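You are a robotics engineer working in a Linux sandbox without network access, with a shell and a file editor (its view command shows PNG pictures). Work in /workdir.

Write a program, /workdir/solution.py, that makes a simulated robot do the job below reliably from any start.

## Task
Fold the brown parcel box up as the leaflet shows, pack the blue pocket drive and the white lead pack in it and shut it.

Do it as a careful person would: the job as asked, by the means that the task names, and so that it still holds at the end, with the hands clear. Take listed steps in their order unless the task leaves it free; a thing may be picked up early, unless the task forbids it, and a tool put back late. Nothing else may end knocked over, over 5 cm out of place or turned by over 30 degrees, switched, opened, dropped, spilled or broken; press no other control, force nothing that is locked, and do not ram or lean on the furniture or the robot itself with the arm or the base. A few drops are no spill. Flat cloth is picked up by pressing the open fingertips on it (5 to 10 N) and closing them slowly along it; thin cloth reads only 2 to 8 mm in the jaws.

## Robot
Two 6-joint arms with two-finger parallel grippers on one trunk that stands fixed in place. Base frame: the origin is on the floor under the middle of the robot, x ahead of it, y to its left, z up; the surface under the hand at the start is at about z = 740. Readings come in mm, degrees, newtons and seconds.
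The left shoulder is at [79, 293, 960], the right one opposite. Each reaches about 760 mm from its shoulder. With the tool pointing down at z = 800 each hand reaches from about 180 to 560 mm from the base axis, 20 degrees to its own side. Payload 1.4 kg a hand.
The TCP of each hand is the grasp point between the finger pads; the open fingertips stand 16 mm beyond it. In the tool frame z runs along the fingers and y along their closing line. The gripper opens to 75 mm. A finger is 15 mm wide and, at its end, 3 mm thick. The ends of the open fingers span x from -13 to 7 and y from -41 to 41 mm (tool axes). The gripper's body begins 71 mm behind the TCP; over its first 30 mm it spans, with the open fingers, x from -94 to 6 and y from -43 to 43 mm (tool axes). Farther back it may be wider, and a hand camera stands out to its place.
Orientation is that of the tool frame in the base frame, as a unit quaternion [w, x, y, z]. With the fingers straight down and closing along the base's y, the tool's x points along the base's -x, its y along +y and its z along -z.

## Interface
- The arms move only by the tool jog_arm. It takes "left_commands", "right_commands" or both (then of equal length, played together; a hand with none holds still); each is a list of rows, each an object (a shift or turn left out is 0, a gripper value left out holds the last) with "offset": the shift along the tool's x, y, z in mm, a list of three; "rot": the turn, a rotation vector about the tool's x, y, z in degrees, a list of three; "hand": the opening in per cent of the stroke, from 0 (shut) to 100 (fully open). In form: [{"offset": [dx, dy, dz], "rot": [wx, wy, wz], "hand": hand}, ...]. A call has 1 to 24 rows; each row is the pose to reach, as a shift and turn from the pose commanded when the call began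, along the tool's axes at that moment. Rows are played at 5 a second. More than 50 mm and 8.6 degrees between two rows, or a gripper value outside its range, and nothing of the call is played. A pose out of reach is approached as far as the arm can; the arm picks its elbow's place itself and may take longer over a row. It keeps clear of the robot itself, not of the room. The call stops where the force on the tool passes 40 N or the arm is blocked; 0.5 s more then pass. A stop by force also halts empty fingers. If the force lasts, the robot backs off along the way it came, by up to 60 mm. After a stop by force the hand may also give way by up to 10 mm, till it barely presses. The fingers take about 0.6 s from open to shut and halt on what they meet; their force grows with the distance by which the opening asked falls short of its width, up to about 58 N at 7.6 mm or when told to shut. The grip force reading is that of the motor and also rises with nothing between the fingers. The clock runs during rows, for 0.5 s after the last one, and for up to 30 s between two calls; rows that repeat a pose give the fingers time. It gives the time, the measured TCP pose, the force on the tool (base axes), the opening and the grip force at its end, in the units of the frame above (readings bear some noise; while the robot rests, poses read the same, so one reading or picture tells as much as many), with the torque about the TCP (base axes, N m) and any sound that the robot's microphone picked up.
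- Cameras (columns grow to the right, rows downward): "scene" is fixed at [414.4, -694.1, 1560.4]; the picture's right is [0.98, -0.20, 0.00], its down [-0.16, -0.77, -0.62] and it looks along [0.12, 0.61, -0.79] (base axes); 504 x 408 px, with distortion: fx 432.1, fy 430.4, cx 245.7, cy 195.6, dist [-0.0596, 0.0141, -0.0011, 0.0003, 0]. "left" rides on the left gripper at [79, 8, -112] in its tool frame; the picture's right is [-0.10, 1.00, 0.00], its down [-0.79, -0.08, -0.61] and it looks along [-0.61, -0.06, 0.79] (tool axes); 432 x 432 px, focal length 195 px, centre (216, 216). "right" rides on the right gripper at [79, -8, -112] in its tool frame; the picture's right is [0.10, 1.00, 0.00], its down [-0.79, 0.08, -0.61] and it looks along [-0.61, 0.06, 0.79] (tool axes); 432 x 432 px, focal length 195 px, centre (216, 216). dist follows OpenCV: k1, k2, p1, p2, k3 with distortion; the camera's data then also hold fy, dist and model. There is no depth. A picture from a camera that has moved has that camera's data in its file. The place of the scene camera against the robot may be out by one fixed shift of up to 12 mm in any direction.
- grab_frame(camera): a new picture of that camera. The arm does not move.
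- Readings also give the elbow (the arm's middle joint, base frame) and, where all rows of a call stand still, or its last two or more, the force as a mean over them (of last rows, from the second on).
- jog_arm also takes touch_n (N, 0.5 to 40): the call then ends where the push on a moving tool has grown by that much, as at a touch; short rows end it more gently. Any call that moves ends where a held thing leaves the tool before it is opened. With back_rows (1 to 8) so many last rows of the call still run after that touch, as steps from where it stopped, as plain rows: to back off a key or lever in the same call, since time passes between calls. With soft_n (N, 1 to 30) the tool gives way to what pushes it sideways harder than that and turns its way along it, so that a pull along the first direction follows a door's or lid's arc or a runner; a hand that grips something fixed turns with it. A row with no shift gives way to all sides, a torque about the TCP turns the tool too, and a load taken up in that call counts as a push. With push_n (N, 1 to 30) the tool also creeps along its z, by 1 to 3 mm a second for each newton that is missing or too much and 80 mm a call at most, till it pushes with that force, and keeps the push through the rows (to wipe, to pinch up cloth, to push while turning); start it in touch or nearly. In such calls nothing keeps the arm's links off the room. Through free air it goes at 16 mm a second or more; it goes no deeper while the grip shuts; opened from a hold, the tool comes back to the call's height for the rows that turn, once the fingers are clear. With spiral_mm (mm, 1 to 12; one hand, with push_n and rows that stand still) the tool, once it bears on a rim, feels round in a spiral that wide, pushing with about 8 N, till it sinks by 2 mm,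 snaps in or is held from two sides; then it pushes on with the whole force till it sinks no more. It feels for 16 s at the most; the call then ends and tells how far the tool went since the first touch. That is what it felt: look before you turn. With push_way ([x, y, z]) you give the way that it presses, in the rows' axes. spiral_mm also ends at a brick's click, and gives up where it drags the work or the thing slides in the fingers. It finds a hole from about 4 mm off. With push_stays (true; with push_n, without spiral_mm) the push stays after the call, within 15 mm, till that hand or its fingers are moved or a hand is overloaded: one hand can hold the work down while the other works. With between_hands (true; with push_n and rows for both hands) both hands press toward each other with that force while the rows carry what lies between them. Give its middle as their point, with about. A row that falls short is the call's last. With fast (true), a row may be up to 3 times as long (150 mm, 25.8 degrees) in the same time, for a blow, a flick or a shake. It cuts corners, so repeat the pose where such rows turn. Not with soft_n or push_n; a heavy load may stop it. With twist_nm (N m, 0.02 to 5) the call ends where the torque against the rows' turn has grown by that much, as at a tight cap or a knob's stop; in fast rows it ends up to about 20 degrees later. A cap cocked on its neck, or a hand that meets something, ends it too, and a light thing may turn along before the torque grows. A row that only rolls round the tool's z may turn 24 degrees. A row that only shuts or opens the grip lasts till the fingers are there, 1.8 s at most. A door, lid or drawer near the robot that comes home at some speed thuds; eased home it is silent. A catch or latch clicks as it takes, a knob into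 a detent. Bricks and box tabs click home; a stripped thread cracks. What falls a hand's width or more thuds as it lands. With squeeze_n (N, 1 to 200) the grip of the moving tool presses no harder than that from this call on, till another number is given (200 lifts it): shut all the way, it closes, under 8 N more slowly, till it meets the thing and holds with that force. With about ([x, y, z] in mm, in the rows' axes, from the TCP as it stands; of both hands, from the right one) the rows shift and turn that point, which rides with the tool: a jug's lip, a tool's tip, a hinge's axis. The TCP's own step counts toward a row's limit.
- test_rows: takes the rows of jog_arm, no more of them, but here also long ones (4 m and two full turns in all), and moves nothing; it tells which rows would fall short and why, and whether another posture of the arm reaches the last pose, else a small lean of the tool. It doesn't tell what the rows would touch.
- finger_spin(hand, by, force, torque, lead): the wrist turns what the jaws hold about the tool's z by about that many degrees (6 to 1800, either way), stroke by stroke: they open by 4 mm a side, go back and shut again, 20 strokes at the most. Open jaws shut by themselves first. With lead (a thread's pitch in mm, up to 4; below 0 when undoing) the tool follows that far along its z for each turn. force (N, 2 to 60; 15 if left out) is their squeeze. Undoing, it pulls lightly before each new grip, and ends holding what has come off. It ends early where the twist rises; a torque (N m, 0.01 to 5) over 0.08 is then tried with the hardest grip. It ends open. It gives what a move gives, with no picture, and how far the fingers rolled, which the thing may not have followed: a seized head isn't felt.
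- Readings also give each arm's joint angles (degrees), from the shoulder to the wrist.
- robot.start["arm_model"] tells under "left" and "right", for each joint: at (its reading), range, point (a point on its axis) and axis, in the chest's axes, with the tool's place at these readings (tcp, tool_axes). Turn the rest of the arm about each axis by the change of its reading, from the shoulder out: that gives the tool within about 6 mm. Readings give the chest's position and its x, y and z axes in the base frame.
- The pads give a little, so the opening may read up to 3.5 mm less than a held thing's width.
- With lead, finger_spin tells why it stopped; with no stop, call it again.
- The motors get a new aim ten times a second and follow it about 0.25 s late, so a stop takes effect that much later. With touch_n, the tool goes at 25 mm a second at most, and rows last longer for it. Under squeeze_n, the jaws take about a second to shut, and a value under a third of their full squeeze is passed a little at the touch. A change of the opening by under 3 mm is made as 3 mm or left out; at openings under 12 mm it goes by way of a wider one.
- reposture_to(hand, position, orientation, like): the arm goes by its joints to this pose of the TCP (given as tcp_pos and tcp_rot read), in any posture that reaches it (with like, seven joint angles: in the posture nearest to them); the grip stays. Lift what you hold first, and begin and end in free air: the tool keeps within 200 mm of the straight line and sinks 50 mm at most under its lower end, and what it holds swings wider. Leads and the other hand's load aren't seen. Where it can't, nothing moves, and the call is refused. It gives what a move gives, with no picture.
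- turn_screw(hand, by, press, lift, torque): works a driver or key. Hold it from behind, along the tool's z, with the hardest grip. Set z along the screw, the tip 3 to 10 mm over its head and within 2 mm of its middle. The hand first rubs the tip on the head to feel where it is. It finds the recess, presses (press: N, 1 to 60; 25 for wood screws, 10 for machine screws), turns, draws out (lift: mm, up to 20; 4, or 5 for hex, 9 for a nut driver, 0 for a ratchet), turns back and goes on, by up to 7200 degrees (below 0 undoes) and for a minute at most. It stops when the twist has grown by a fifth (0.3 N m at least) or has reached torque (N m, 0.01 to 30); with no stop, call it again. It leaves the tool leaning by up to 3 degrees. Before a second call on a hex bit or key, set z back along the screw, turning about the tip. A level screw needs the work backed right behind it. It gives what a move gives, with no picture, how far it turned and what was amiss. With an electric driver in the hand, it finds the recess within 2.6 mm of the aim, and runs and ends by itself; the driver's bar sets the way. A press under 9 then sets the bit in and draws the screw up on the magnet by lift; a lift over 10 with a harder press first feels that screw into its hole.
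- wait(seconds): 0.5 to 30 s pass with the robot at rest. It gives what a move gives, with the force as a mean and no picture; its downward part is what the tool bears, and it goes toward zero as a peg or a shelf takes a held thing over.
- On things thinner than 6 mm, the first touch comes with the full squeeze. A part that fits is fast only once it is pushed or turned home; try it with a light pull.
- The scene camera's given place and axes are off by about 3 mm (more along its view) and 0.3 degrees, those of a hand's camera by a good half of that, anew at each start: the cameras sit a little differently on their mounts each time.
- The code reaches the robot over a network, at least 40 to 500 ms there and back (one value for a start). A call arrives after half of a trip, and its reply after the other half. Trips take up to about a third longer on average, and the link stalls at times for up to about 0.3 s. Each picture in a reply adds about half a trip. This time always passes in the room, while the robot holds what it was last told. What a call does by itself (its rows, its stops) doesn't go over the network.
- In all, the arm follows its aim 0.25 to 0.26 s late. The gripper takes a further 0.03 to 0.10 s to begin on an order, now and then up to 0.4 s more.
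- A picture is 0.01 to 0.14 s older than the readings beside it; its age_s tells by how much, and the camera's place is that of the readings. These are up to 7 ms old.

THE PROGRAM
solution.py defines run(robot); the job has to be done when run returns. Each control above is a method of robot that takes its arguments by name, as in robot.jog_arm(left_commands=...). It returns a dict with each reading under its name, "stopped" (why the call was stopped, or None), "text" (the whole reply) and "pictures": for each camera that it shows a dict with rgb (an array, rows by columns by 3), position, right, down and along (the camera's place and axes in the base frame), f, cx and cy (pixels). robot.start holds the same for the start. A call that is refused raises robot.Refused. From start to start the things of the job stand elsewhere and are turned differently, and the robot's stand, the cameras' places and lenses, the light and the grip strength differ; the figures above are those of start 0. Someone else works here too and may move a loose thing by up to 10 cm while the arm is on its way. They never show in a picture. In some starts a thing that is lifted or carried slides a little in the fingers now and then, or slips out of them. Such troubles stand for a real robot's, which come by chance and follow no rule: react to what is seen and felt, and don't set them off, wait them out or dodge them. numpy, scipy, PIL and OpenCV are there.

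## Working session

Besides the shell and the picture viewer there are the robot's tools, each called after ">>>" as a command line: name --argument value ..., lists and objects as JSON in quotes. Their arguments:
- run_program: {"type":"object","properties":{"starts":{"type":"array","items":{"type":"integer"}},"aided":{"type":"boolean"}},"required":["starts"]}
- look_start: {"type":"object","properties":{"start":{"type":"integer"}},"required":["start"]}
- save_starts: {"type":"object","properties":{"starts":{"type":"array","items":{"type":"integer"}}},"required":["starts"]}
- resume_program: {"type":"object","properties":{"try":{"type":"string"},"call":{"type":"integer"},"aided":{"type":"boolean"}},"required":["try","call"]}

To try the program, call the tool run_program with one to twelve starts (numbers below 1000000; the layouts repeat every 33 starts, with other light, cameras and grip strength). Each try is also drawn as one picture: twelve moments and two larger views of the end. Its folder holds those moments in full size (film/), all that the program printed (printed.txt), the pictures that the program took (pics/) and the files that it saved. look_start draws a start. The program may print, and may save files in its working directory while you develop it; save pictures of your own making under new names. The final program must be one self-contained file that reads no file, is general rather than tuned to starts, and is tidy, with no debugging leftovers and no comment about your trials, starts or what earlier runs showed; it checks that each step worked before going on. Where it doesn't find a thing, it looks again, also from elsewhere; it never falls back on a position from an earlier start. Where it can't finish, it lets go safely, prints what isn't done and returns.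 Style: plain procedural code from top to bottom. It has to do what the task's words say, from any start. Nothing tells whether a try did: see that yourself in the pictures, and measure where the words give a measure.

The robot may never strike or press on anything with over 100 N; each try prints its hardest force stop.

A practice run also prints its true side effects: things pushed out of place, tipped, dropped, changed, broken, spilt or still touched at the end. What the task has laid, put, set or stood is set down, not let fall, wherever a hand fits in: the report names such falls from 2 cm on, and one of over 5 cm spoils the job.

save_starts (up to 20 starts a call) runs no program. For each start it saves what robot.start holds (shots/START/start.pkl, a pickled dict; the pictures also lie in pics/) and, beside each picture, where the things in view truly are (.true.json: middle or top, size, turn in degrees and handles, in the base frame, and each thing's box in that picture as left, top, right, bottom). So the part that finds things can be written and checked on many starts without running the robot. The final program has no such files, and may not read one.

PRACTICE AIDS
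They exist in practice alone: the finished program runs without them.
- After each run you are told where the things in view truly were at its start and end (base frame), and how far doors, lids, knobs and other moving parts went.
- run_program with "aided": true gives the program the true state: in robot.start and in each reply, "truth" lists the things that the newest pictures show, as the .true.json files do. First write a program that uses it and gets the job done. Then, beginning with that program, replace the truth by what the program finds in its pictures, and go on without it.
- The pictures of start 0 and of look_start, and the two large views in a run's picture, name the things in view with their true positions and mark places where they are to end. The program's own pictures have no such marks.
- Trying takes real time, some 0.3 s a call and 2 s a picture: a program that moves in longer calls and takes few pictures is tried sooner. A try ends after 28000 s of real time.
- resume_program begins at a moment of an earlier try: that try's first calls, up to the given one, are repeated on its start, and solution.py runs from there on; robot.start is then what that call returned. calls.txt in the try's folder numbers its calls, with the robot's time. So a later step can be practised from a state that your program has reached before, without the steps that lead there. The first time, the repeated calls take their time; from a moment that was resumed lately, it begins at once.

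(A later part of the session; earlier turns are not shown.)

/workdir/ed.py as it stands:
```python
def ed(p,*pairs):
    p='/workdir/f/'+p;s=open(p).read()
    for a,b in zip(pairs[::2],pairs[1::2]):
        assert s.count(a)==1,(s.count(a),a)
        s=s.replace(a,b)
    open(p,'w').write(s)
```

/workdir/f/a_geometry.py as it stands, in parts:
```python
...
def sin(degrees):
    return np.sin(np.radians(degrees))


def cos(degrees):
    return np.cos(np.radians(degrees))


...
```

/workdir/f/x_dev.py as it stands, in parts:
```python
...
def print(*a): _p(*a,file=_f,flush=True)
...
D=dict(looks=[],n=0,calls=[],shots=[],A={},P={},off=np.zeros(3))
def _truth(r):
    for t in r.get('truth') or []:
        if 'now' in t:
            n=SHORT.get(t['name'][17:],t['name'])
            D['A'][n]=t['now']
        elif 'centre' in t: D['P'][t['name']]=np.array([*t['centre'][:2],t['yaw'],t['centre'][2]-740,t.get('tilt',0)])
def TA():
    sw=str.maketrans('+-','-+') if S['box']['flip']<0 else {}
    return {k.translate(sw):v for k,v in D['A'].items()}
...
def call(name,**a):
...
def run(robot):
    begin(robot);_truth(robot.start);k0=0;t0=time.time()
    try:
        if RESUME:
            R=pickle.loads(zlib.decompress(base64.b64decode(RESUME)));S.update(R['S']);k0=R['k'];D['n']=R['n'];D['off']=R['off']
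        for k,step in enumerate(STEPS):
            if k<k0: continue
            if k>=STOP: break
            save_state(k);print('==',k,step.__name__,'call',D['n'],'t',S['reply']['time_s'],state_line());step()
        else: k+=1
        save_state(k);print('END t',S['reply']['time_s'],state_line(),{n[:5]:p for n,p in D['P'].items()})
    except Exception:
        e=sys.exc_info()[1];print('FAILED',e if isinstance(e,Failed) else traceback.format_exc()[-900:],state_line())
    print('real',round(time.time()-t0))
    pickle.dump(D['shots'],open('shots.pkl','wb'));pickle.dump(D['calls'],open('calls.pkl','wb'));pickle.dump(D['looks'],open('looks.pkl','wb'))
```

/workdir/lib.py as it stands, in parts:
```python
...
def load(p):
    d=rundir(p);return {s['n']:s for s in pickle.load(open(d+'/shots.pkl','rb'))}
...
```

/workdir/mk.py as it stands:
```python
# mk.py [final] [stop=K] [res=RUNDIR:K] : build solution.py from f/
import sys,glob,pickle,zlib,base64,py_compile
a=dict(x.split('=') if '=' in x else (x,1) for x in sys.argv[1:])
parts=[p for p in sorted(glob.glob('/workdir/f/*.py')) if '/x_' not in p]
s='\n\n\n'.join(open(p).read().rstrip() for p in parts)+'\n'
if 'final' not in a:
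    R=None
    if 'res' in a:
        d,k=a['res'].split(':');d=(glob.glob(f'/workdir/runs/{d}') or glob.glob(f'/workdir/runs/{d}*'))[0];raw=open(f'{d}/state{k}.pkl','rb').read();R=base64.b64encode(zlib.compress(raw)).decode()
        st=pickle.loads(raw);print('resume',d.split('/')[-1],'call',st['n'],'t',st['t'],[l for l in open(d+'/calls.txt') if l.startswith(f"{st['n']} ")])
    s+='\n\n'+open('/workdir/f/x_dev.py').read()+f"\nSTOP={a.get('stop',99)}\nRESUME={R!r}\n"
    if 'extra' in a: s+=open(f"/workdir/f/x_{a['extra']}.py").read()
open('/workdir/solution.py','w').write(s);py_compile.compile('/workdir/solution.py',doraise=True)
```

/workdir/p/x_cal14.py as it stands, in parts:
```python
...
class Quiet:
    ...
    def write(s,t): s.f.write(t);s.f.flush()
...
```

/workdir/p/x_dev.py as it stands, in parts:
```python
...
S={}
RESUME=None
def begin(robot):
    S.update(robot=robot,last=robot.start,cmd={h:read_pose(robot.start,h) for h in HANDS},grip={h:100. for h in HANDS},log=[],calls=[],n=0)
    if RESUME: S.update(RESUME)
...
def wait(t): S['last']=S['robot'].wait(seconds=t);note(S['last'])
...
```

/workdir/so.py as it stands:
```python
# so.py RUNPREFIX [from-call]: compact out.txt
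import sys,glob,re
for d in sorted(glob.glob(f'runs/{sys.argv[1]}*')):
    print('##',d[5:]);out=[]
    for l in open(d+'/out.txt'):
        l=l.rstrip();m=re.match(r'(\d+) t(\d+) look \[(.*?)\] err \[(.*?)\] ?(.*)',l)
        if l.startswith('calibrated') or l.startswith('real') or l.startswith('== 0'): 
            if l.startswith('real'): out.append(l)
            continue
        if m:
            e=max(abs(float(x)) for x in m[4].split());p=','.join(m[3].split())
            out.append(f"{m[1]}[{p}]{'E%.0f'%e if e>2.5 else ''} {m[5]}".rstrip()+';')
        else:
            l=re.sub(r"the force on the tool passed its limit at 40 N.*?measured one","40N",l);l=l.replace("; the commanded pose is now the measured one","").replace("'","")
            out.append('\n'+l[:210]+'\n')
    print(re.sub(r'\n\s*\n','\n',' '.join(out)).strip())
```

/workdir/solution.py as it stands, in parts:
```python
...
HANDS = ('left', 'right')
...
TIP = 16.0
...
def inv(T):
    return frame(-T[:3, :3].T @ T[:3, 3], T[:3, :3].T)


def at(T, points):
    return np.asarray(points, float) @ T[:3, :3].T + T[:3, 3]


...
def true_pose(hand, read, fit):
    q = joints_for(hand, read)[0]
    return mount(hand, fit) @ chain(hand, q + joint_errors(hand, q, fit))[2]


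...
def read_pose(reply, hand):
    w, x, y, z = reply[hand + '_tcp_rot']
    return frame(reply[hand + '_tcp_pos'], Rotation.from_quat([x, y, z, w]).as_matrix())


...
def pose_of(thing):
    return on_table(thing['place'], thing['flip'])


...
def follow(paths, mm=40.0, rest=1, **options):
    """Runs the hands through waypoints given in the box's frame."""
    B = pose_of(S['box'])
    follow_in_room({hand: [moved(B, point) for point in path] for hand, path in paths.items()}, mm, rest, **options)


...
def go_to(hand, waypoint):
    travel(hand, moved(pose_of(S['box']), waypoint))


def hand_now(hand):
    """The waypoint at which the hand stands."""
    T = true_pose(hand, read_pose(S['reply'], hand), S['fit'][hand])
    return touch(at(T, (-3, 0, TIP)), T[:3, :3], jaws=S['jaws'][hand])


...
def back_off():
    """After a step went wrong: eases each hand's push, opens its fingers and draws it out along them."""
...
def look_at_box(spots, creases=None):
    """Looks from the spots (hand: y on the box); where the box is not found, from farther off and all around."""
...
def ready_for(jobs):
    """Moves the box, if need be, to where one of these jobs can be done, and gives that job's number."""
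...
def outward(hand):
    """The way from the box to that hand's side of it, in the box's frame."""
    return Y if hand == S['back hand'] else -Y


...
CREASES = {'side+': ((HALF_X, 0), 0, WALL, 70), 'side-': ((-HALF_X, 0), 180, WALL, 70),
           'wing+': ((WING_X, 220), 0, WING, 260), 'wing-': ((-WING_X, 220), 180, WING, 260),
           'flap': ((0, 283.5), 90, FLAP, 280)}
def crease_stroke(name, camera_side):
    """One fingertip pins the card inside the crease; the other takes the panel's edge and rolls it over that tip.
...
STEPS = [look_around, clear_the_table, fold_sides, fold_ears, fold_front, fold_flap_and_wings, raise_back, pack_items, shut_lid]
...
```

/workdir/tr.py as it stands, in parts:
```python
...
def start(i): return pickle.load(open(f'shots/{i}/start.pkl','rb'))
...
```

>>> run_program --starts '[0,2,3]' --aided true

```text
start 0: the program ran to its end; ended at 565 s after 286 calls; force stops 1, the hardest at 40 N; side effects: none; picture: runs/058_start0/film.png
truly, at the start (base frame, mm): brown parcel box middle [527.0, -114.0, 741.0], turned 167.0 degrees; blue pocket drive middle [673.0, 95.0, 748.0], turned -155.0 degrees; brown parcel box inside top [527.0, -115.0, 743.0], turned 167.0 degrees; white lead pack middle [490.0, 202.0, 750.0], turned -130.0 degrees; brown parcel box lid flap middle [460.0, -410.0, 741.0], turned to 0.0 degrees (shut 90.0, open 0.0); brown parcel box right front ear middle [445.0, 15.0, 741.0], turned to -0.0 degrees (shut 90.0, open 0.0); brown parcel box right lid wing middle [385.0, -297.0, 741.0], turned to 0.0 degrees (shut 90.0, open 0.0); brown parcel box inner wall middle [562.0, 44.0, 741.0], turned to 0.0 degrees (shut 90.0, open 0.0); brown parcel box lid middle [482.0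, -316.0, 741.0], turned to 0.0 degrees (shut 90.0, open 0.0); brown parcel box wall top middle [556.0, 17.0, 741.0], turned to -0.0 degrees (shut 90.0, open 0.0); brown parcel box front wall middle [550.0, -10.0, 741.0], turned to -0.0 degrees (shut 90.0, open 0.0); brown parcel box right side middle [421.0, -90.0, 741.0], turned to 0.0 degrees (shut 90.0, open 0.0); brown parcel box left lid wing middle [577.0, -340.0, 741.0], turned to 0.0 degrees (shut 90.0, open 0.0); brown parcel box right back ear middle [398.0, -193.0, 741.0], turned to 0.0 degrees (shut 90.0, open 0.0); brown parcel box back wall middle [504.0, -217.0, 741.0], turned to -0.0 degrees (shut 90.0, open 0.0); brown parcel box left front ear middle [656.0, -33.0, 741.0], turned to -0.0 degrees (shut 90.0, open 0.0)
truly, at the end (base frame, mm): brown parcel box middle [394.0, -92.0, 741.0], turned 178.0 degrees; blue pocket drive middle [673.0, 95.0, 748.0], turned -155.0 degrees; brown parcel box inside top [394.0, -94.0, 743.0], turned 178.0 degrees; white lead pack middle [490.0, 202.0, 750.0], turned -130.0 degrees; brown parcel box back wall middle [390.0, -199.0, 742.0], turned to 0.1 degrees (shut 90.0, open 0.0); brown parcel box left back ear middle [479.0, -201.0, 766.0], turned to -0.9 degrees (shut 90.0, open 0.0); brown parcel box right back ear middle [287.0, -194.0, 757.0], turned to 0.2 degrees (shut 90.0, open 0.0); brown parcel box left side middle [482.0, -96.0, 766.0], turned to 80.4 degrees (shut 90.0, open 0.0); brown parcel box right side middle [291.0, -89.0, 757.0], turned to 37.6 degrees (shut 90.0, open 0.0); brown parcel box lid middle [387.0, -300.0, 742.0], turned to -0.1 degrees (shut 90.0, open 0.0); brown parcel box right lid wing middle [288.0, -299.0, 742.0],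 turned to 0.8 degrees (shut 90.0, open 0.0); brown parcel box left lid wing middle [485.0, -306.0, 742.0], turned to 0.3 degrees (shut 90.0, open 0.0); brown parcel box front wall middle [398.0, 14.0, 742.0], turned to 0.5 degrees (shut 90.0, open 0.0); brown parcel box left front ear middle [487.0, 12.0, 766.0], turned to -0.8 degrees (shut 90.0, open 0.0); brown parcel box right front ear middle [295.0, 19.0, 756.0], turned to 0.1 degrees (shut 90.0, open 0.0); brown parcel box wall top middle [399.0, 42.0, 742.0], turned to -0.2 degrees (shut 90.0, open 0.0)
truly, parts that move: brown parcel box lid flap turns from 90 (shut) to 0 (open) degrees: 0 at the start, 0 to 0 on the way, 0 at the end; brown parcel box right front ear turns from 90 (shut) to 0 (open) degrees: -0 at the start, -0 to 0.5 on the way, 0.1 at the end; brown parcel box right lid wing turns from 90 (shut) to 0 (open) degrees: 0 at the start, 0 to 0.8 on the way, 0.8 at the end; brown parcel box inner wall turns from 90 (shut) to 0 (open) degrees: 0 at the start, -0.1 to 0 on the way, -0.1 at the end; brown parcel box lid turns from 90 (shut) to 0 (open) degrees: 0 at the start, -0.1 to 0.1 on the way, -0.1 at the end; brown parcel box wall top turns from 90 (shut) to 0 (open) degrees: -0 at the start, -0.2 to -0 on the way, -0.2 at the end; brown parcel box front wall turns from 90 (shut) to 0 (open) degrees: -0 at the start, -0 to 0.5 on the way, 0.5 at the end; brown parcel box right side turns from 90 (shut) to 0 (open) degrees: 0 at the start, 0 to 72 on the way, 37.6 at the end

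start 2: the program ran to its end; ended at 618 s after 298 calls; force stops 1, the hardest at 40 N; side effects: none; picture: runs/058_start2/film.png
truly, at the start (base frame, mm): brown parcel box middle [328.0, -24.0, 741.0], turned -169.0 degrees; blue pocket drive middle [448.0, 198.0, 748.0], turned -48.0 degrees; brown parcel box inside top [329.0, -25.0, 743.0], turned -169.0 degrees; white lead pack middle [317.0, 272.0, 750.0], turned 179.0 degrees; brown parcel box right side middle [222.0, -45.0, 741.0], turned to 0.0 degrees (shut 90.0, open 0.0); brown parcel box right back ear middle [242.0, -148.0, 741.0], turned to 0.0 degrees (shut 90.0, open 0.0); brown parcel box right front ear middle [201.0, 61.0, 741.0], turned to -0.0 degrees (shut 90.0, open 0.0); brown parcel box back wall middle [349.0, -128.0, 741.0], turned to -0.0 degrees (shut 90.0, open 0.0); brown parcel box front wall middle [308.0, 81.0, 741.0], turned to -0.0 degrees (shut 90.0, open 0.0); brown parcel box wall top middle [302.0, 108.0, 741.0], turned to -0.0 degrees (shut 90.0, open 0.0); brown parcel box inner wall middle [297.0, 135.0, 741.0], turned to 0.0 degrees (shut 90.0, open 0.0); brown parcel box left side middle [435.0, -2.0, 741.0], turned to 0.0 degrees (shut 90.0, open 0.0); brown parcel box left back ear middle [455.0, -106.0, 741.0], turned to 0.0 degrees (shut 90.0, open 0.0); brown parcel box left front ear middle [414.0, 103.0, 741.0], turned to -0.0 degrees (shut 90.0, open 0.0); brown parcel box right lid wing middle [273.0, -249.0, 741.0], turned to 0.0 degrees (shut 90.0, open 0.0); brown parcel box lid middle [369.0, -227.0, 741.0], turned to 0.0 degrees (shut 90.0, open 0.0)
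truly, at the end (base frame, mm): brown parcel box middle [378.0, -89.0, 741.0], turned 174.0 degrees; blue pocket drive middle [448.0, 198.0, 748.0], turned -48.0 degrees; brown parcel box inside top [378.0, -90.0, 743.0], turned 174.0 degrees; white lead pack middle [317.0, 272.0, 750.0], turned 179.0 degrees; brown parcel box wall top middle [392.0, 45.0, 742.0], turned to -0.1 degrees (shut 90.0, open 0.0); brown parcel box inner wall middle [395.0, 72.0, 742.0], turned to -0.0 degrees (shut 90.0, open 0.0); brown parcel box left front ear middle [445.0, -11.0, 769.0], turned to 79.4 degrees (shut 90.0, open 0.0); brown parcel box right front ear middle [328.0, -2.0, 770.0], turned to 83.1 degrees (shut 90.0, open 0.0); brown parcel box front wall middle [389.0, 17.0, 742.0], turned to 0.2 degrees (shut 90.0, open 0.0); brown parcel box left back ear middle [430.0, -177.0, 769.0], turned to 81.0 degrees (shut 90.0, open 0.0); brown parcel box right back ear middle [309.0, -168.0, 769.0], turned to 74.6 degrees (shut 90.0, open 0.0); brown parcel box back wall middle [368.0, -194.0, 741.0], turned to 0.0 degrees (shut 90.0, open 0.0); brown parcel box lid middle [358.0, -295.0, 741.0], turned to -0.0 degrees (shut 90.0, open 0.0); brown parcel box left lid wing middle [455.0, -308.0, 742.0], turned to 0.2 degrees (shut 90.0, open 0.0); brown parcel box right lid wing middle [260.0, -288.0, 742.0], turned to 0.2 degrees (shut 90.0, open 0.0); brown parcel box left side middle [465.0, -97.0, 766.0], turned to 83.4 degrees (shut 90.0, open 0.0)
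truly, parts that move: brown parcel box right side turns from 90 (shut) to 0 (open) degrees: 0 at the start, 0 to 143.3 on the way, 82.6 at the end; brown parcel box right back ear turns from 90 (shut) to 0 (open) degrees: 0 at the start, -14.1 to 94.3 on the way, 74.6 at the end; brown parcel box right front ear turns from 90 (shut) to 0 (open) degrees: -0 at the start, -13.9 to 97.7 on the way, 83.1 at the end; brown parcel box back wall turns from 90 (shut) to 0 (open) degrees: -0 at the start, -0.3 to 0.4 on the way, 0 at the end; brown parcel box front wall turns from 90 (shut) to 0 (open) degrees: -0 at the start, -0 to 0.6 on the way, 0.2 at the end; brown parcel box wall top turns from 90 (shut) to 0 (open) degrees: -0 at the start, -0.1 to -0 on the way, -0.1 at the end; brown parcel box inner wall turns from 90 (shut) to 0 (open) degrees: 0 at the start, 0 to 0 on the way, -0 at the end; brown parcel box left side turns from 90 (shut) to 0 (open) degrees: 0 at the start, 0 to 144.5 on the way, 83.4 at the end

start 3: the program ran to its end; ended at 649 s after 346 calls; force stops 0; side effects: none; picture: runs/058_start3/film.png
truly, at the start (base frame, mm): brown parcel box middle [530.0, -216.0, 741.0], turned 19.0 degrees; blue pocket drive middle [510.0, 257.0, 748.0], turned -13.0 degrees; brown parcel box inside top [530.0, -214.0, 743.0], turned 19.0 degrees; white lead pack middle [362.0, 261.0, 750.0], turned 112.0 degrees; brown parcel box left front ear middle [462.0, -353.0, 741.0], turned to -0.0 degrees (shut 90.0, open 0.0); brown parcel box left side middle [427.0, -251.0, 741.0], turned to 0.0 degrees (shut 90.0, open 0.0); brown parcel box inner wall middle [582.0, -369.0, 741.0], turned to 0.0 degrees (shut 90.0, open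 0.0); brown parcel box wall top middle [573.0, -343.0, 741.0], turned to -0.0 degrees (shut 90.0, open 0.0); brown parcel box front wall middle [564.0, -317.0, 741.0], turned to -0.0 degrees (shut 90.0, open 0.0); brown parcel box left back ear middle [393.0, -151.0, 741.0], turned to 0.0 degrees (shut 90.0, open 0.0)
truly, at the end (base frame, mm): brown parcel box middle [380.0, -85.0, 742.0], turned 4.0 degrees; blue pocket drive middle [513.0, 301.0, 748.0], turned -15.0 degrees; brown parcel box inside top [380.0, -83.0, 743.0], turned 4.0 degrees; white lead pack middle [367.0, 347.0, 750.0], turned 120.0 degrees; brown parcel box wall top middle [389.0, -219.0, 742.0], turned to -0.0 degrees (shut 90.0, open 0.0); brown parcel box left front ear middle [327.0, -172.0, 770.0], turned to 80.6 degrees (shut 90.0, open 0.0); brown parcel box inner wall middle [391.0, -246.0, 742.0], turned to -0.0 degrees (shut 90.0, open 0.0); brown parcel box right front ear middle [444.0, -163.0, 769.0], turned to 81.0 degrees (shut 90.0, open 0.0); brown parcel box right back ear middle [435.0, 1.0, 769.0], turned to 82.2 degrees (shut 90.0, open 0.0); brown parcel box front wall middle [388.0, -191.0, 742.0], turned to 0.2 degrees (shut 90.0, open 0.0); brown parcel box left back ear middle [313.0, -3.0, 770.0], turned to 72.9 degrees (shut 90.0, open 0.0); brown parcel box back wall middle [373.0, 21.0, 742.0], turned to -0.0 degrees (shut 90.0, open 0.0); brown parcel box lid middle [366.0, 122.0, 741.0], turned to 0.0 degrees (shut 90.0, open 0.0); brown parcel box right lid wing middle [464.0, 132.0, 742.0], turned to 0.1 degrees (shut 90.0, open 0.0); brown parcel box left lid wing middle [268.0, 118.0, 742.0], turned to 0.1 degrees (shut 90.0, open 0.0); brown parcel box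 left side middle [293.0, -91.0, 766.0], turned to 81.4 degrees (shut 90.0, open 0.0)
truly, parts that move: brown parcel box left front ear turns from 90 (shut) to 0 (open) degrees: -0 at the start, -10.4 to 100.2 on the way, 80.6 at the end; brown parcel box left side turns from 90 (shut) to 0 (open) degrees: 0 at the start, 0 to 141.6 on the way, 81.4 at the end; brown parcel box inner wall turns from 90 (shut) to 0 (open) degrees: 0 at the start, 0 to 0 on the way, -0 at the end; brown parcel box wall top turns from 90 (shut) to 0 (open) degrees: -0 at the start, -0 to -0 on the way, -0 at the end; brown parcel box front wall turns from 90 (shut) to 0 (open) degrees: -0 at the start, -0 to 0.4 on the way, 0.2 at the end; brown parcel box left back ear turns from 90 (shut) to 0 (open) degrees: 0 at the start, -10.7 to 100.5 on the way, 72.9 at the end; brown parcel box lid flap turns from 90 (shut) to 0 (open) degrees: 0 at the start, 0 to 0 on the way, 0 at the end; brown parcel box back wall turns from 90 (shut) to 0 (open) degrees: -0 at the start, -0.2 to 0.6 on the way, -0 at the end
```

```bash
cd /workdir; python3 so.py 058 | cut -c1-1500
```

```text
## 058_start0
== 1 clear_the_table call 49 t 102.1
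== 2 fold_sides call 49 t 102.1
 51[526,-117,167] s-=-1(0); 58[400,-109,162]; 66[402,-110,162] s-=6(6); 74[395,-107,162] s-=15(15); 82[382,-104,164] s-=23(21); 90[367,-101,165] s-=33(29); 
  !! 94 [act:1124, fold_alone:1127] [stopped in row 13 (right hand): the held thing left the tool]
  !! 95 [act:1124, fold_alone:1127] [stopped in row 2 (right hand): the held thing left the tool]
 100[348,-98,167] s-=61(59); 
  !! 104 [act:1124, fold_alone:1127] [stopped in row 5 (right hand): 40N]
Folding the side-: stopped in row 5 (right hand): 40N.
107 t224 LOOK FAILED [348 -98 167] err [39.1 -1.1 -4.5] s-=61(59) fe-=0(-0) be-=0(0)
 117[309,-96,171] s-=61(59) fe-=-0(-0) be-=1(0); 125[370,-85,181]; 135[356,-88,182] s-=76(74) fe-=-1(-1) be-=-0(-1); 145[347,-89,183] s-=80(79) fe-=-2(-1) be-=-1(-1); 155[331,-94,185] s-=82(81) fe-=-2(-1) be-=-0(-1); 157[331,-93,185] s+=-1(0); 165[385,-84,180]; 173[380,-82,181] s+=-1(0); 181[378,-82,181] s+=1(1); 189[378,-81,181] s+=1(2); 197[376,-82,182] s+=1(3); 205[375,-80,182] s+=1(3); 213[373,-81,182] s+=2(3); 221[369,-80,183] s+=3(4); 229[366,-79,183] s+=7(8); 237[370,-79,183] s+=7(9); 245[376,-79,182] s+=7(9); 253[383,-79,181] s+=10(12); 261[391,-79,180] s+=17(19); 269[398,-79,179] s+=27(28); 277[378,-94,180]; 
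  !! 281 [act:1124, fold_alone:1127] [stopped in row 9 (right hand): the held thing left the tool]
 286[394,-95,178] s+=34(38); 
FAILED Folding the side+ did not work s+:38 s-:80
 real 636
## 058_start2
== 1 clear_the_table call 49 t 110.1
== 2 fold_sides call 49 t 110.1
 51[337,-23,191] s-=-0(0); 61[340,-21,191] s-=14(14); 71[331,-25,191] s-=34(29); 79[335,-24,190] s-=68(67); 89[332,-23,190] s-=80(78) fe-=-1(-0) be-=1(0); 99[326,-24,191] s-=84(83) fe-=-5(-4) be-=-4(-4); 101[325,-23,191] s+=-1(0); 109[363,-82,180]; 117[363,-82,180] s+=16(17); 
  !! 121 [act:1124, fold_alone:1127] [stopped in row 9 (right hand): 40N]
Folding the side+: stopped in row 9 (right hand): 40N.
 125[370,-84,179] s+=33(32); 133[356,-96,174]; 141[351,-96,175] s+=69(68); 151[356,-99,173] s+=80(78) fe+=-1(-0) be+=-1(-0); 159[333,-98,174]; 169[341,-99,173] s+=83(82) fe+=-1(-0) be+=-0(-0); 
== 3 fold_ears call 169 t 379.1 be-:-4 fe-:-4 s+:82 s-:82
 173[341,-100,173] fe+=-1(-0) s+=84(82); 182[390,-82,179]; 195[392,-84,179] fe+=78(81) s+=84(83); 208[393,-84,179] fe+=83(83) s+=84(83); 212[393,-83,179] fe-=-4(-4) s-=83(82); 225[393,-84,179] fe-=81(80) s-=84(83); 229[393,-84,179] be+=0(-0) s+=83(82); 242[392,-85,178] be+=66(69) s+=84(83); 255[390,-87,177] be+=70(72) s+=84(83); 268[387,-89,175] be+=73(75) s+=84(83); 272[387,-90,175] be-=-2(-3) s-=84(83); 285[387,-89,175] be-=75(77) s-=84(83); 298[387,-88,174] be-=78(81) s-=84(83); 
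END t 617.9 be+:75 be-:81 fe+:83 fe-:79 s+:83 s-:83 {brown: array([378., -89., 174.,   1.,   0.]), blue : array([448., 198., -48.,   8.,   0.]), white: array([317., 272., 179.,  10.,   0.]), leafl: array([ 661.
 real 713
## 058_start3
== 1 clear_the_table call 51 t 104.8
== 2 fold_sides call 67 t 142.2
 70[529,-216,19] s-=-1(0); 78[395,-119,12]; 86[392,-119,12] s-=16(17); 94[378,-122,12] s-=27(26); 102[381,-120,13] s-=50(46); 110[378,-120,13] s-=70(68) fe-=0(0) be-=-3(0); 120[371,-120,12] s-=81(79) fe-=0(0) be-=-1(0); 130[361,-123,11] s-=84(82) fe-=0(0) be-=-9(0); 
133 t272 LOOK FAILED [ 361 -123   11] err [-0.7 -0.3  0.5] s+=0(0)
 143[360,-123,11] s-=84(82) s+=-2(0); 
  !! 146 [act:1122, fold_alone:1127] ["right hand out of reach, approached as far as the arm can: row 8 (row 8: the arm would meet the robots body; short by 10.0 mm and 3.0 degrees)"]
 152[366,-121,12] s+=-1(0); 
  !! 154 [act:1122, fold_alone:1127] ["right hand out of reach, approached as far as the arm can: row 8 (row 8: the arm would meet the robots body; short by 5.0 mm and 1.0 degrees)"]
 160[369,-118,12] s+=-1(0); 169[372,-117,12] s+=-1(0); 177[368,-117,12] s+=6(8); 185[370,-117,12] s+=15(18); 193[373,-117,11] s+=25(27); 201[370,-119,11] s+=50(46); 209[362,-122,11] s+=69(67) fe+=-1(0) be+=-1(0); 219[366,-120,13] s+=79(77) fe+=-1(-1) be+=-1(-1); 229[370,-120,13] s+=83(81) fe+=0(0) be+=0(0); 
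== 3 fold_ears call 229 t 451.0 s+:81 s-:81
 233[370,-120,13] fe+=-0(0) s+=83(81); 242[388,-83,1]; 256[389,-85,1] fe+=80(81) s+=83(81); 260[388,-86,1] fe-=0(0) s-=82(81); 273[389,-86,0] fe-=75(77) s-=84(82); 286[388,-87,0] fe-=78(81) s-=84(82); 290[389,-86,0] be+=-0(0) s+=82(81); 303[384,-85,1] be+=68(69) s+=83(82); 316[380,-84,3] be+=73(73) s+=83(82); 320[381,-84,3] be-=1(1) s-=84(82); 333[378,-85,4] be-=79(79) s-=84(83); 346[377,-86,4] be-=84(82) s-=83(83); 
END t 648.8 be+:73 be-:82 fe+:81 fe-:81 s+:81 s-:83 {brown: array([380., -85.,   4.,   2.,   0.]), blue : array([513., 301., -15.,   8.,   0.]), white: array([367., 347., 120.,  10.,   0.]), ring : array([828.,
 real 758
```

```bash
cd /workdir; cat > st.py <<'E'
# st.py RUNPREFIX : one line per stroke
import sys,glob,pickle,numpy as np
for d in sorted(glob.glob(f"runs/{sys.argv[1]}*")):
    C=pickle.load(open(d+'/calls.pkl','rb'));print('##',d[5:]);i=0
    while i<len(C):
        if 'fold_alone' in ''.join(C[i]['who'][:2]) and C[i]['who'][0][:3]=='act':
            j=i
            while j<len(C) and C[j]['who'][0][:3]=='act': j+=1
            G=C[i:j];i=j;A0,A1=G[0]['A'],G[-1]['A'];h=list(G[0]['tips'])[0]
            n=max(('side+','side-','flap','wing+','wing-'),key=lambda k:max(abs(c['A'].get(k,0)-A0.get(k,0)) for c in G))
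            if A0.get(n,0)>float(sys.argv[2] if len(sys.argv)>2 else 99): continue
            t=G[0]['tips'][h][0];ax=1 if abs(t[1])>250 else 0;u=np.eye(3)[ax]*np.sign(t[ax]);P0=G[0]['P']['brown parcel box'];fl=1 if abs(P0[2])>90 else -1
            R=np.array([[fl*np.cos(np.radians(P0[2])),np.sin(np.radians(P0[2]))*fl],[-np.sin(np.radians(P0[2])),np.cos(np.radians(P0[2]))]])
            print(G[0]['n'],h[0],f"({t[0]:.0f},{t[1]:.0f}) {A0.get(n,0):.0f}->{A1.get(n,0):.0f}",'|'.join(f" o{(c['tips'][h][0]-t)@u:.0f} z{c['tips'][h][0][2]:.1f} F{c['tips'][h][1]@u:.0f},{c['tips'][h][1][2]:.0f} g{c['tips'][h][2]:.0f}/{c['tips'][h][3]:.0f} b{(R@(c['P']['brown parcel box'][:2]-P0[:2]))@u[:2]:.0f} a{c['A'].get(n,0):.0f}" for c in G[:-1][:3]))
        else: i+=1
E
python3 st.py 058 32; python3 st.py 057_start26 32;  python3 st.py 057_start14 32
```

```text
## 058_start0
60 r (-109,-0) 0->6  o0 z-3.8 F-5,18 g70/0 b0 a0| o-3 z-3.7 F-2,17 g59/12 b3 a0| o-16 z11.4 F3,12 g42/0 b2 a6
68 r (-105,-0) 6->15  o0 z-3.6 F-1,17 g74/0 b0 a6| o-0 z-3.3 F1,16 g62/11 b3 a7| o-16 z12.7 F6,8 g45/0 b-6 a15
76 r (-104,-1) 15->21  o0 z-3.4 F-2,16 g74/0 b0 a15| o-0 z-3.1 F-0,16 g60/9 b2 a16| o-16 z13.5 F4,11 g43/12 b-11 a51
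84 r (-102,-1) 21->29  o0 z-3.7 F-6,18 g74/0 b0 a21| o-0 z-3.7 F-4,18 g60/10 b2 a23| o-17 z13.1 F5,11 g42/10 b-13 a62
92 r (-99,-2) 29->59  o0 z-2.9 F-1,15 g74/0 b0 a29| o-1 z-2.7 F3,15 g60/6 b3 a32| o-31 z7.9 F3,4 g16/2 b-19 a107
167 r (112,-2) 0->0  o0 z-2.3 F0,15 g70/0 b0 a0| o-4 z-2.4 F-1,14 g57/10 b2 a0| o-18 z11.8 F5,14 g42/0 b2 a0
175 r (112,-3) 0->1  o0 z-2.4 F-1,14 g69/1 b0 a0| o-4 z-2.6 F0,17 g54/10 b2 a0| o-16 z12.5 F7,14 g44/0 b1 a1
183 r (112,-2) 1->2  o0 z-2.2 F1,16 g69/1 b0 a1| o-3 z-2.0 F1,13 g52/9 b2 a2| o-15 z12.5 F6,10 g42/0 b-1 a2
191 r (111,-0) 2->3  o0 z-2.2 F0,13 g69/0 b0 a2| o-4 z-2.1 F1,13 g55/9 b2 a2| o-16 z12.2 F7,11 g42/0 b1 a3
199 r (112,-2) 3->3  o0 z-2.4 F-2,16 g69/0 b0 a3| o-6 z-2.7 F0,14 g56/9 b1 a3| o-17 z11.8 F7,10 g40/0 b-1 a3
207 r (111,-2) 3->3  o0 z-2.2 F1,15 g69/0 b0 a3| o-4 z-2.3 F0,15 g56/9 b2 a3| o-16 z12.6 F6,11 g43/0 b2 a3
215 r (112,-1) 3->4  o0 z-1.9 F1,15 g70/0 b0 a3| o-5 z-2.3 F0,14 g54/9 b2 a5| o-17 z11.7 F6,11 g41/0 b2 a4
223 r (111,-2) 4->8  o0 z-2.4 F-1,17 g69/0 b0 a4| o-5 z-2.7 F1,15 g56/11 b2 a4| o-17 z12.1 F5,12 g43/0 b1 a8
231 r (109,-2) 8->9  o0 z-1.9 F-1,14 g75/0 b0 a8| o-4 z-2.3 F0,14 g60/8 b1 a8| o-18 z13.6 F-2,9 g45/0 b-5 a9
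239 r (107,-1) 9->9  o0 z-2.5 F-2,16 g74/0 b0 a9| o-2 z-2.2 F-2,14 g54/8 b1 a10| o-16 z13.2 F7,10 g44/0 b-5 a9
247 r (106,-2) 9->12  o0 z-2.5 F1,17 g75/0 b0 a9| o-2 z-2.4 F3,16 g57/10 b1 a10| o-15 z12.7 F2,9 g44/0 b-9 a12
255 r (106,-1) 12->19  o0 z-2.8 F0,16 g75/0 b0 a12| o-3 z-2.8 F-2,15 g60/7 b2 a12| o-15 z13.7 F6,13 g44/8 b-9 a46
263 r (104,-1) 19->28  o0 z-2.5 F-0,16 g75/0 b0 a19| o-3 z-2.5 F3,20 g60/14 b1 a20| o-15 z13.0 F9,13 g42/8 b-8 a62
279 r (102,-1) 28->38  o0 z-2.3 F-1,15 g75/0 b0 a28| o-3 z-2.3 F2,18 g56/6 b1 a32| o-13 z21.6 F-0,3 g32/3 b-10 a72
## 058_start2
54 r (-106,5) 0->14  o0 z-2.9 F-6,22 g70/0 b0 a0| o-1 z-3.0 F-1,21 g60/13 b3 a0| o-16 z10.5 F2,11 g43/0 b2 a14
64 r (-102,5) 14->29  o0 z-3.0 F-4,22 g74/0 b0 a14| o-0 z-2.6 F3,22 g65/9 b3 a14| o-19 z11.4 F2,14 g46/0 b-13 a54
73 r (-94,-0) 29->67  o0 z-2.6 F-1,22 g74/0 b0 a29| o-1 z-2.7 F-1,21 g68/11 b2 a29| o-33 z2.6 F3,19 g17/2 b2 a135
111 r (111,0) 0->17  o0 z-1.1 F-0,19 g70/1 b0 a0| o-4 z-1.0 F-1,16 g59/13 b1 a0| o-14 z13.4 F3,16 g42/0 b-3 a17
119 r (105,0) 17->32  o0 z-1.4 F-2,21 g75/0 b0 a17| o-1 z-1.4 F-1,21 g64/10 b3 a17
135 r (99,2) 32->68  o0 z-1.1 F-2,19 g75/0 b0 a32| o-2 z-1.4 F-0,19 g66/10 b3 a32| o-32 z4.7 F8,18 g15/7 b3 a136
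## 058_start3
80 r (-107,1) 0->17  o0 z-4.0 F-8,21 g70/0 b0 a0| o-0 z-4.3 F3,21 g57/10 b2 a1| o-13 z10.7 F5,10 g41/0 b-4 a17
88 r (-102,0) 17->26  o0 z-4.0 F-2,20 g74/0 b0 a17| o1 z-4.3 F3,19 g60/12 b1 a17| o-17 z12.5 F6,10 g43/12 b-15 a54
96 r (-98,-0) 26->46  o0 z-3.4 F-3,20 g74/0 b0 a26| o1 z-3.7 F1,18 g64/9 b2 a26| o-17 z10.8 F3,11 g40/0 b2 a94
146 r (112,3) 0->0  o0 z-0.7 F-0,7 g70/0 b0 a0| o-3 z-0.6 F-0,7 g49/4 b2 a1| o-31 z12.0 F6,10 g42/0 b-7 a0
154 r (113,1) 0->0  o0 z-1.9 F-1,12 g69/0 b0 a0| o-4 z-1.7 F1,12 g50/8 b2 a1| o-20 z12.5 F7,11 g43/0 b-4 a0
162 r (112,2) 0->0  o0 z-1.9 F-1,14 g69/0 b0 a0| o-4 z-1.7 F1,12 g52/8 b2 a1| o-19 z12.7 F7,9 g44/0 b-4 a0
171 r (113,1) 0->8  o0 z-2.0 F1,15 g69/0 b0 a0| o-5 z-1.9 F-0,13 g55/11 b1 a0| o-18 z12.0 F4,13 g41/0 b0 a8
179 r (109,1) 8->18  o0 z-2.1 F2,16 g75/0 b0 a8| o-5 z-1.9 F-3,15 g62/8 b2 a7| o-17 z14.2 F7,10 g44/6 b-7 a43
187 r (106,2) 18->27  o0 z-1.9 F-0,13 g72/1 b0 a18| o-3 z-1.8 F1,13 g58/9 b1 a18| o-14 z13.6 F7,12 g42/7 b-5 a62
195 r (102,2) 27->46  o0 z-2.9 F1,21 g75/0 b0 a27| o-4 z-2.8 F0,17 g61/10 b1 a28| o-21 z10.2 F2,15 g34/1 b1 a97
## 057_start26
64 r (-107,0) 0->15  o0 z-2.7 F-7,22 g70/0 b0 a0| o-2 z-2.6 F2,20 g59/15 b2 a0| o-15 z12.6 F3,12 g44/0 b0 a15
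72 r (-101,-2) 15->31  o0 z-2.6 F-8,22 g74/0 b0 a15| o0 z-2.6 F-2,21 g65/14 b3 a15| o-16 z12.8 F3,14 g44/6 b-12 a57
80 r (-93,-0) 31->64  o0 z-2.4 F-4,22 g74/0 b0 a31| o2 z-2.6 F-2,21 g61/10 b1 a32| o-32 z1.1 F4,16 g15/0 b-2 a128
110 r (112,1) 0->17  o0 z-1.2 F0,21 g71/0 b0 a0| o-3 z-1.2 F-2,18 g60/11 b2 a0| o-16 z13.2 F4,18 g42/0 b0 a17
118 r (108,1) 17->32  o0 z-1.4 F-4,18 g74/0 b0 a17| o-4 z-1.3 F1,20 g64/10 b3 a17| o-17 z15.0 F4,14 g45/3 b-7 a62
126 r (102,1) 32->66  o0 z-2.0 F-5,22 g75/0 b0 a32| o-2 z-2.0 F-0,23 g65/10 b4 a32| o-34 z5.4 F10,17 g18/0 b3 a128
## 057_start14
61 r (-106,5) 0->15  o0 z-3.2 F-0,19 g70/0 b0 a0| o-1 z-3.1 F4,18 g59/11 b1 a0| o-17 z11.1 F3,10 g44/0 b-1 a15
70 r (-101,1) 15->24  o0 z-2.9 F-8,18 g74/0 b0 a15| o0 z-3.3 F1,18 g65/12 b2 a15| o-16 z13.1 F6,11 g44/14 b-13 a52
78 r (-98,0) 24->50  o0 z-3.2 F-7,19 g74/0 b0 a24| o-1 z-3.2 F-4,18 g66/10 b1 a24| o-21 z10.5 F3,11 g37/1 b1 a98
116 r (115,-1) 0->8  o0 z-0.5 F-1,15 g71/0 b0 a0| o-6 z-0.6 F-2,16 g54/12 b2 a0| o-20 z13.1 F3,13 g41/0 b1 a8
124 r (109,-2) 8->19  o0 z-1.0 F-2,18 g75/0 b0 a8| o-4 z-1.1 F1,16 g62/10 b2 a8| o-17 z15.2 F-1,12 g44/8 b-8 a42
132 r (108,-1) 19->30  o0 z-1.0 F0,16 g75/0 b0 a19| o-3 z-1.0 F-0,15 g59/8 b1 a20| o-19 z14.4 F9,13 g41/10 b-9 a65
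140 r (101,-1) 30->58  o0 z-1.0 F-2,15 g75/0 b0 a30| o-2 z-0.8 F-1,13 g58/5 b2 a32| o-37 z3.7 F-1,16 g14/0 b-12 a117
```

```bash
cd /workdir; sed -n 52,58p runs/058_start0/calls.txt | cut -c1-300; grep -h -i "push" runs/0[01]*/out.txt runs/0[01]*/printed.txt 2>/dev/null | cut -c1-300 | sort | uniq | head -8
```

```text
52 109.2 s jog_arm
53 111.0 s jog_arm
54 115.6 s jog_arm
55 117.0 s jog_arm
56 118.2 s jog_arm
57 119.6 s jog_arm
58 119.7 s grab_frame
14 pushed r tip [42.2 54.2 24.7] cmd [27.4 56.2 18.7] F [ 1.1  1.1 17.2] gap 75.1 (391.0, -80.0, 741.0, -180.0, 0) {'fear+': -37.1, 'bear+': -37.0, 'side+': 149.6, 'fear-': -11.8, 'side-': 87.9, 'bear-': -12.2}
```

```bash
cd /workdir; python3 - <<'E'
from ed import ed
ed('x_dev.py',"k0=R['k'];D['n']=R['n'];D['off']=R['off']\n","""k0=R['k'];D['n']=R['n'];D['off']=R['off']
            if AT:
                D['n']=AT[0];S['box']['place']=AT[1][:3]+D['off'];S['box']['angles'].update(AT[2]);S['box']['place'][2]=S['box']['place'][2]%360 if S['box']['flip']>0 else S['box']['place'][2]
                S['command']={h:read_pose(robot.start,h) for h in HANDS};S['jaws']={h:min(robot.start[h+'_finger_gap'],75) for h in HANDS}
                if AT[3] is not None: k0=AT[3]
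""")
s=open('mk.py').read()
s=s.replace("    R=None\n","    R=None;AT=None\n").replace("    s+='\\n\\n'+open","""        if 'at' in a:
            c=[c for c in pickle.load(open(d+'/calls.pkl','rb')) if c['n']<=int(a['at'])][-1]
            AT=f"({a['at']},np.array({c['P']['brown parcel box'].tolist()}),{c['A']},{a.get('k')})";print('at',a['at'])
    s+='\\n\\n'+open""").replace("RESUME={R!r}\\n","RESUME={R!r}\\nAT={AT}\\n")
open('mk.py','w').write(s)
E
cat > f/x_e2.py <<'E'
def tip(tag,hand,name):
    B=pose_of(S['box']);r=S['reply'];T=true_pose(hand,S['command'][hand],S['fit'][hand])
    print(D['n'],tag,'tip',at(inv(B),hand_now(hand)['point']),'cmd',at(inv(B),at(T,(-3,0,TIP))),'F',B[:3,:3].T@r[hand+'_contact_force'],'g%.0f/%.0f'%(r[hand+'_finger_gap'],r[hand+'_grasp_force']),'a%.0f'%TA()[name],D['P']['brown parcel box'][:3],'t',r['time_s'])
def stroke(name,P,sq,split=False):
    box=S['box'];hand='right';side=(-1 if name[-1]=='-' else 1)
    ways=[(hand,side),(hand,-side)]
    hand,side=ways[ready_for([{hand: sum(crease_stroke(name, side), [])} for hand, side in ways])]
    down,*st=crease_stroke(name,side)
    go_to(hand,down[0]);follow({hand:down[:-2]},25)
    out=st[-1];rows=[down[-1]]*3+sum(st[:-1],[])
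    if split:
        follow({hand:rows},rest=1,push_n=P,squeeze_n=sq);tip('rolled',hand,name);print(S['reply']['text'][:100].replace('\n',' / '),[l for l in S['reply']['text'].split('\n') if ':' not in l[:30]])
        r=call('jog_arm',right_commands=[dict(offset=[0,0,0])]*3);tip('still',hand,name)
        follow({hand:out[3:]});tip('out',hand,name)
    else:
        follow({hand:rows+out[1:6:2]},rest=0,push_n=P,squeeze_n=sq);tip('opened',hand,name)
        follow({hand:out[6:]})
    a=box['angles'][name];box['angles'][name]=TA()[name]
    look_at_box({hand: CREASES[name][3] * outward(hand)[1]},{name:(box['angles'][name]-5,box['angles'][name]+5)})
def exp():
    for name,P,sq,n in (('side+',20,14,3),('flap',16,14,2),('wing+',20,10,2),('wing-',24,14,2)):
        for i in range(n):
            try: stroke(name,P,sq,i==0 and name=='side+')
            except Failed as e: print(e);back_off()
STEPS[2]=exp
E
python3 mk.py res=058_start0:2 at=165 stop=3 extra=e2; tail -32 solution.py | head -5 | cut -c1-200
```

```text
resume 058_start0 call 49 t 102.1 ['49 102.2 s grab_frame\n']
at 165
        e=sys.exc_info()[1];print('FAILED',e if isinstance(e,Failed) else traceback.format_exc()[-900:],state_line())
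    print('real',round(time.time()-t0))
    pickle.dump(D['shots'],open('shots.pkl','wb'));pickle.dump(D['calls'],open('calls.pkl','wb'));pickle.dump(D['looks'],open('looks.pkl','wb'))

STOP=3
```

>>> resume_program --try "058_start0" --call 165 --aided true

```text
start 0: the program crashed; ended at 338 s after 0 calls; force stops 1, the hardest at 40 N; side effects: none; picture: runs/059_start0/film.png
truly, at the start (base frame, mm): brown parcel box middle [527.0, -114.0, 741.0], turned 167.0 degrees; blue pocket drive middle [673.0, 95.0, 748.0], turned -155.0 degrees; brown parcel box inside top [527.0, -115.0, 743.0], turned 167.0 degrees; white lead pack middle [490.0, 202.0, 750.0], turned -130.0 degrees; brown parcel box lid flap middle [460.0, -410.0, 741.0], turned to 0.0 degrees (shut 90.0, open 0.0); brown parcel box right front ear middle [445.0, 15.0, 741.0], turned to -0.0 degrees (shut 90.0, open 0.0); brown parcel box right lid wing middle [385.0, -297.0, 741.0], turned to 0.0 degrees (shut 90.0, open 0.0); brown parcel box inner wall middle [562.0, 44.0, 741.0], turned to 0.0 degrees (shut 90.0, open 0.0); brown parcel box lid middle [482.0, -316.0, 741.0], turned to 0.0 degrees (shut 90.0, open 0.0); brown parcel box wall top middle [556.0, 17.0, 741.0], turned to -0.0 degrees (shut 90.0, open 0.0); brown parcel box front wall middle [550.0, -10.0, 741.0], turned to -0.0 degrees (shut 90.0, open 0.0); brown parcel box right side middle [421.0, -90.0, 741.0], turned to 0.0 degrees (shut 90.0, open 0.0); brown parcel box left lid wing middle [577.0, -340.0, 741.0], turned to 0.0 degrees (shut 90.0, open 0.0); brown parcel box right back ear middle [398.0, -193.0, 741.0], turned to 0.0 degrees (shut 90.0, open 0.0); brown parcel box back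 wall middle [504.0, -217.0, 741.0], turned to -0.0 degrees (shut 90.0, open 0.0); brown parcel box left front ear middle [656.0, -33.0, 741.0], turned to -0.0 degrees (shut 90.0, open 0.0)
truly, at the end (base frame, mm): brown parcel box middle [385.0, -80.0, 742.0], turned -179.0 degrees; blue pocket drive middle [673.0, 95.0, 748.0], turned -155.0 degrees; brown parcel box inside top [385.0, -82.0, 743.0], turned -179.0 degrees; white lead pack middle [490.0, 202.0, 750.0], turned -130.0 degrees; brown parcel box back wall middle [386.0, -186.0, 742.0], turned to -0.0 degrees (shut 90.0, open 0.0); brown parcel box left back ear middle [474.0, -185.0, 766.0], turned to -1.0 degrees (shut 90.0, open 0.0); brown parcel box left side middle [473.0, -79.0, 766.0], turned to 81.1 degrees (shut 90.0, open 0.0); brown parcel box lid middle [387.0, -287.0, 741.0], turned to 0.0 degrees (shut 90.0, open 0.0); brown parcel box right back ear middle [278.0, -187.0, 742.0], turned to 0.3 degrees (shut 90.0, open 0.0); brown parcel box right side middle [276.0, -81.0, 742.0], turned to 0.3 degrees (shut 90.0, open 0.0); brown parcel box left lid wing middle [486.0, -289.0, 742.0], turned to 0.3 degrees (shut 90.0, open 0.0); brown parcel box right lid wing middle [289.0, -292.0, 742.0], turned to 0.7 degrees (shut 90.0, open 0.0); brown parcel box front wall middle [384.0, 26.0, 742.0], turned to 0.1 degrees (shut 90.0, open 0.0); brown parcel box lid flap middle [389.0, -384.0, 742.0], turned to 0.0 degrees (shut 90.0, open 0.0); brown parcel box left front ear middle [472.0, 28.0, 766.0], turned to -1.0 degrees (shut 90.0, open 0.0); brown parcel box wall top middle [383.0, 54.0, 742.0], turned to -0.1 degrees (shut 90.0, open 0.0)
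truly, parts that move: brown parcel box lid flap turns from 90 (shut) to 0 (open) degrees: 0 at the start, 0 to 0 on the way, 0 at the end; brown parcel box right front ear turns from 90 (shut) to 0 (open) degrees: -0 at the start, -0 to 0.5 on the way, 0 at the end; brown parcel box right lid wing turns from 90 (shut) to 0 (open) degrees: 0 at the start, 0 to 0.8 on the way, 0.7 at the end; brown parcel box inner wall turns from 90 (shut) to 0 (open) degrees: 0 at the start, -0.1 to 0 on the way, -0.1 at the end; brown parcel box lid turns from 90 (shut) to 0 (open) degrees: 0 at the start, -0.1 to 0.1 on the way, 0 at the end; brown parcel box wall top turns from 90 (shut) to 0 (open) degrees: -0 at the start, -0.1 to -0 on the way, -0.1 at the end; brown parcel box front wall turns from 90 (shut) to 0 (open) degrees: -0 at the start, -0 to 0.5 on the way, 0.1 at the end; brown parcel box right side turns from 90 (shut) to 0 (open) degrees: 0 at the start, 0 to 0.3 on the way, 0.3 at the end
Traceback (most recent call last):
  File "solution.py", line 1771, in run
    begin(robot);_truth(robot.start);k0=0;t0=time.time()
    ~~~~~^^^^^^^
  File "solution.py", line 1655, in begin
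    fit={hand: ARM_MEAN for hand in HANDS}, camera={hand: inv(poses[hand]) @ cameras[hand] for hand in HANDS},
                                                                             ~~~~~~~^^^^^^
KeyError: 'left'
```

```bash
cd /workdir; python3 - <<'E'
from ed import ed
ed('x_dev.py',"    begin(robot);_truth(robot.start);k0=0;t0=time.time()\n","""    if RESUME: robot.start=robot.wait(seconds=.5);S.update(robot=robot,reply=robot.start,views=[])
    else: begin(robot)
    _truth(robot.start);k0=0;t0=time.time()
""","D['n']=R['n'];","D['n']=R['n']+1;","D['n']=AT[0];","D['n']=AT[0]+1;")
E
python3 mk.py res=058_start0:2 at=165 stop=3 extra=e2
```

```text
resume 058_start0 call 49 t 102.1 ['49 102.2 s grab_frame\n']
at 165
```

>>> resume_program --try "058_start0" --call 165 --aided true

```text
start 0: the program ran to its end; ended at 463 s after 62 calls; force stops 1, the hardest at 42 N; side effects: none; picture: runs/060_start0/film.png
truly, at the start (base frame, mm): brown parcel box middle [527.0, -114.0, 741.0], turned 167.0 degrees; blue pocket drive middle [673.0, 95.0, 748.0], turned -155.0 degrees; brown parcel box inside top [527.0, -115.0, 743.0], turned 167.0 degrees; white lead pack middle [490.0, 202.0, 750.0], turned -130.0 degrees; brown parcel box lid flap middle [460.0, -410.0, 741.0], turned to 0.0 degrees (shut 90.0, open 0.0); brown parcel box right front ear middle [445.0, 15.0, 741.0], turned to -0.0 degrees (shut 90.0, open 0.0); brown parcel box right lid wing middle [385.0, -297.0, 741.0], turned to 0.0 degrees (shut 90.0, open 0.0); brown parcel box inner wall middle [562.0, 44.0, 741.0], turned to 0.0 degrees (shut 90.0, open 0.0); brown parcel box lid middle [482.0, -316.0, 741.0], turned to 0.0 degrees (shut 90.0, open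 0.0); brown parcel box wall top middle [556.0, 17.0, 741.0], turned to -0.0 degrees (shut 90.0, open 0.0); brown parcel box front wall middle [550.0, -10.0, 741.0], turned to -0.0 degrees (shut 90.0, open 0.0); brown parcel box right side middle [421.0, -90.0, 741.0], turned to 0.0 degrees (shut 90.0, open 0.0); brown parcel box left lid wing middle [577.0, -340.0, 741.0], turned to 0.0 degrees (shut 90.0, open 0.0); brown parcel box right back ear middle [398.0, -193.0, 741.0], turned to 0.0 degrees (shut 90.0, open 0.0); brown parcel box back wall middle [504.0, -217.0, 741.0], turned to -0.0 degrees (shut 90.0, open 0.0); brown parcel box left front ear middle [656.0, -33.0, 741.0], turned to -0.0 degrees (shut 90.0, open 0.0)
truly, at the end (base frame, mm): brown parcel box middle [403.0, -98.0, 742.0], turned -178.0 degrees; blue pocket drive middle [673.0, 95.0, 748.0], turned -155.0 degrees; brown parcel box inside top [403.0, -99.0, 743.0], turned -178.0 degrees; white lead pack middle [490.0, 202.0, 750.0], turned -130.0 degrees; brown parcel box lid flap middle [414.0, -398.0, 753.0], turned to 34.2 degrees (shut 90.0, open 0.0); brown parcel box lid middle [410.0, -305.0, 741.0], turned to 0.0 degrees (shut 90.0, open 0.0); brown parcel box right lid wing middle [313.0, -312.0, 748.0], turned to 18.9 degrees (shut 90.0, open 0.0); brown parcel box left lid wing middle [505.0, -304.0, 753.0], turned to 38.3 degrees (shut 90.0, open 0.0); brown parcel box back wall middle [406.0, -204.0, 742.0], turned to -0.0 degrees (shut 90.0, open 0.0); brown parcel box right back ear middle [309.0, -207.0, 762.0], turned to 0.3 degrees (shut 90.0, open 0.0); brown parcel box left back ear middle [495.0, -200.0, 766.0], turned to -1.0 degrees (shut 90.0, open 0.0); brown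 parcel box right side middle [305.0, -101.0, 762.0], turned to 56.6 degrees (shut 90.0, open 0.0); brown parcel box left side middle [491.0, -94.0, 766.0], turned to 80.5 degrees (shut 90.0, open 0.0); brown parcel box front wall middle [399.0, 9.0, 742.0], turned to 0.2 degrees (shut 90.0, open 0.0); brown parcel box inner wall middle [396.0, 64.0, 742.0], turned to -0.1 degrees (shut 90.0, open 0.0); brown parcel box right front ear middle [301.0, 6.0, 762.0], turned to 0.1 degrees (shut 90.0, open 0.0)
truly, parts that move: brown parcel box lid flap turns from 90 (shut) to 0 (open) degrees: 0 at the start, 0 to 34.4 on the way, 34.2 at the end; brown parcel box right front ear turns from 90 (shut) to 0 (open) degrees: -0 at the start, -0 to 0.1 on the way, 0.1 at the end; brown parcel box right lid wing turns from 90 (shut) to 0 (open) degrees: 0 at the start, 0 to 19 on the way, 18.9 at the end; brown parcel box inner wall turns from 90 (shut) to 0 (open) degrees: 0 at the start, -0.1 to 0 on the way, -0.1 at the end; brown parcel box lid turns from 90 (shut) to 0 (open) degrees: 0 at the start, -0.1 to 0.1 on the way, 0 at the end; brown parcel box wall top turns from 90 (shut) to 0 (open) degrees: -0 at the start, -0.1 to -0 on the way, -0.1 at the end; brown parcel box front wall turns from 90 (shut) to 0 (open) degrees: -0 at the start, -0 to 0.4 on the way, 0.2 at the end; brown parcel box right side turns from 90 (shut) to 0 (open) degrees: 0 at the start, 0 to 57.5 on the way, 56.6 at the end
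```

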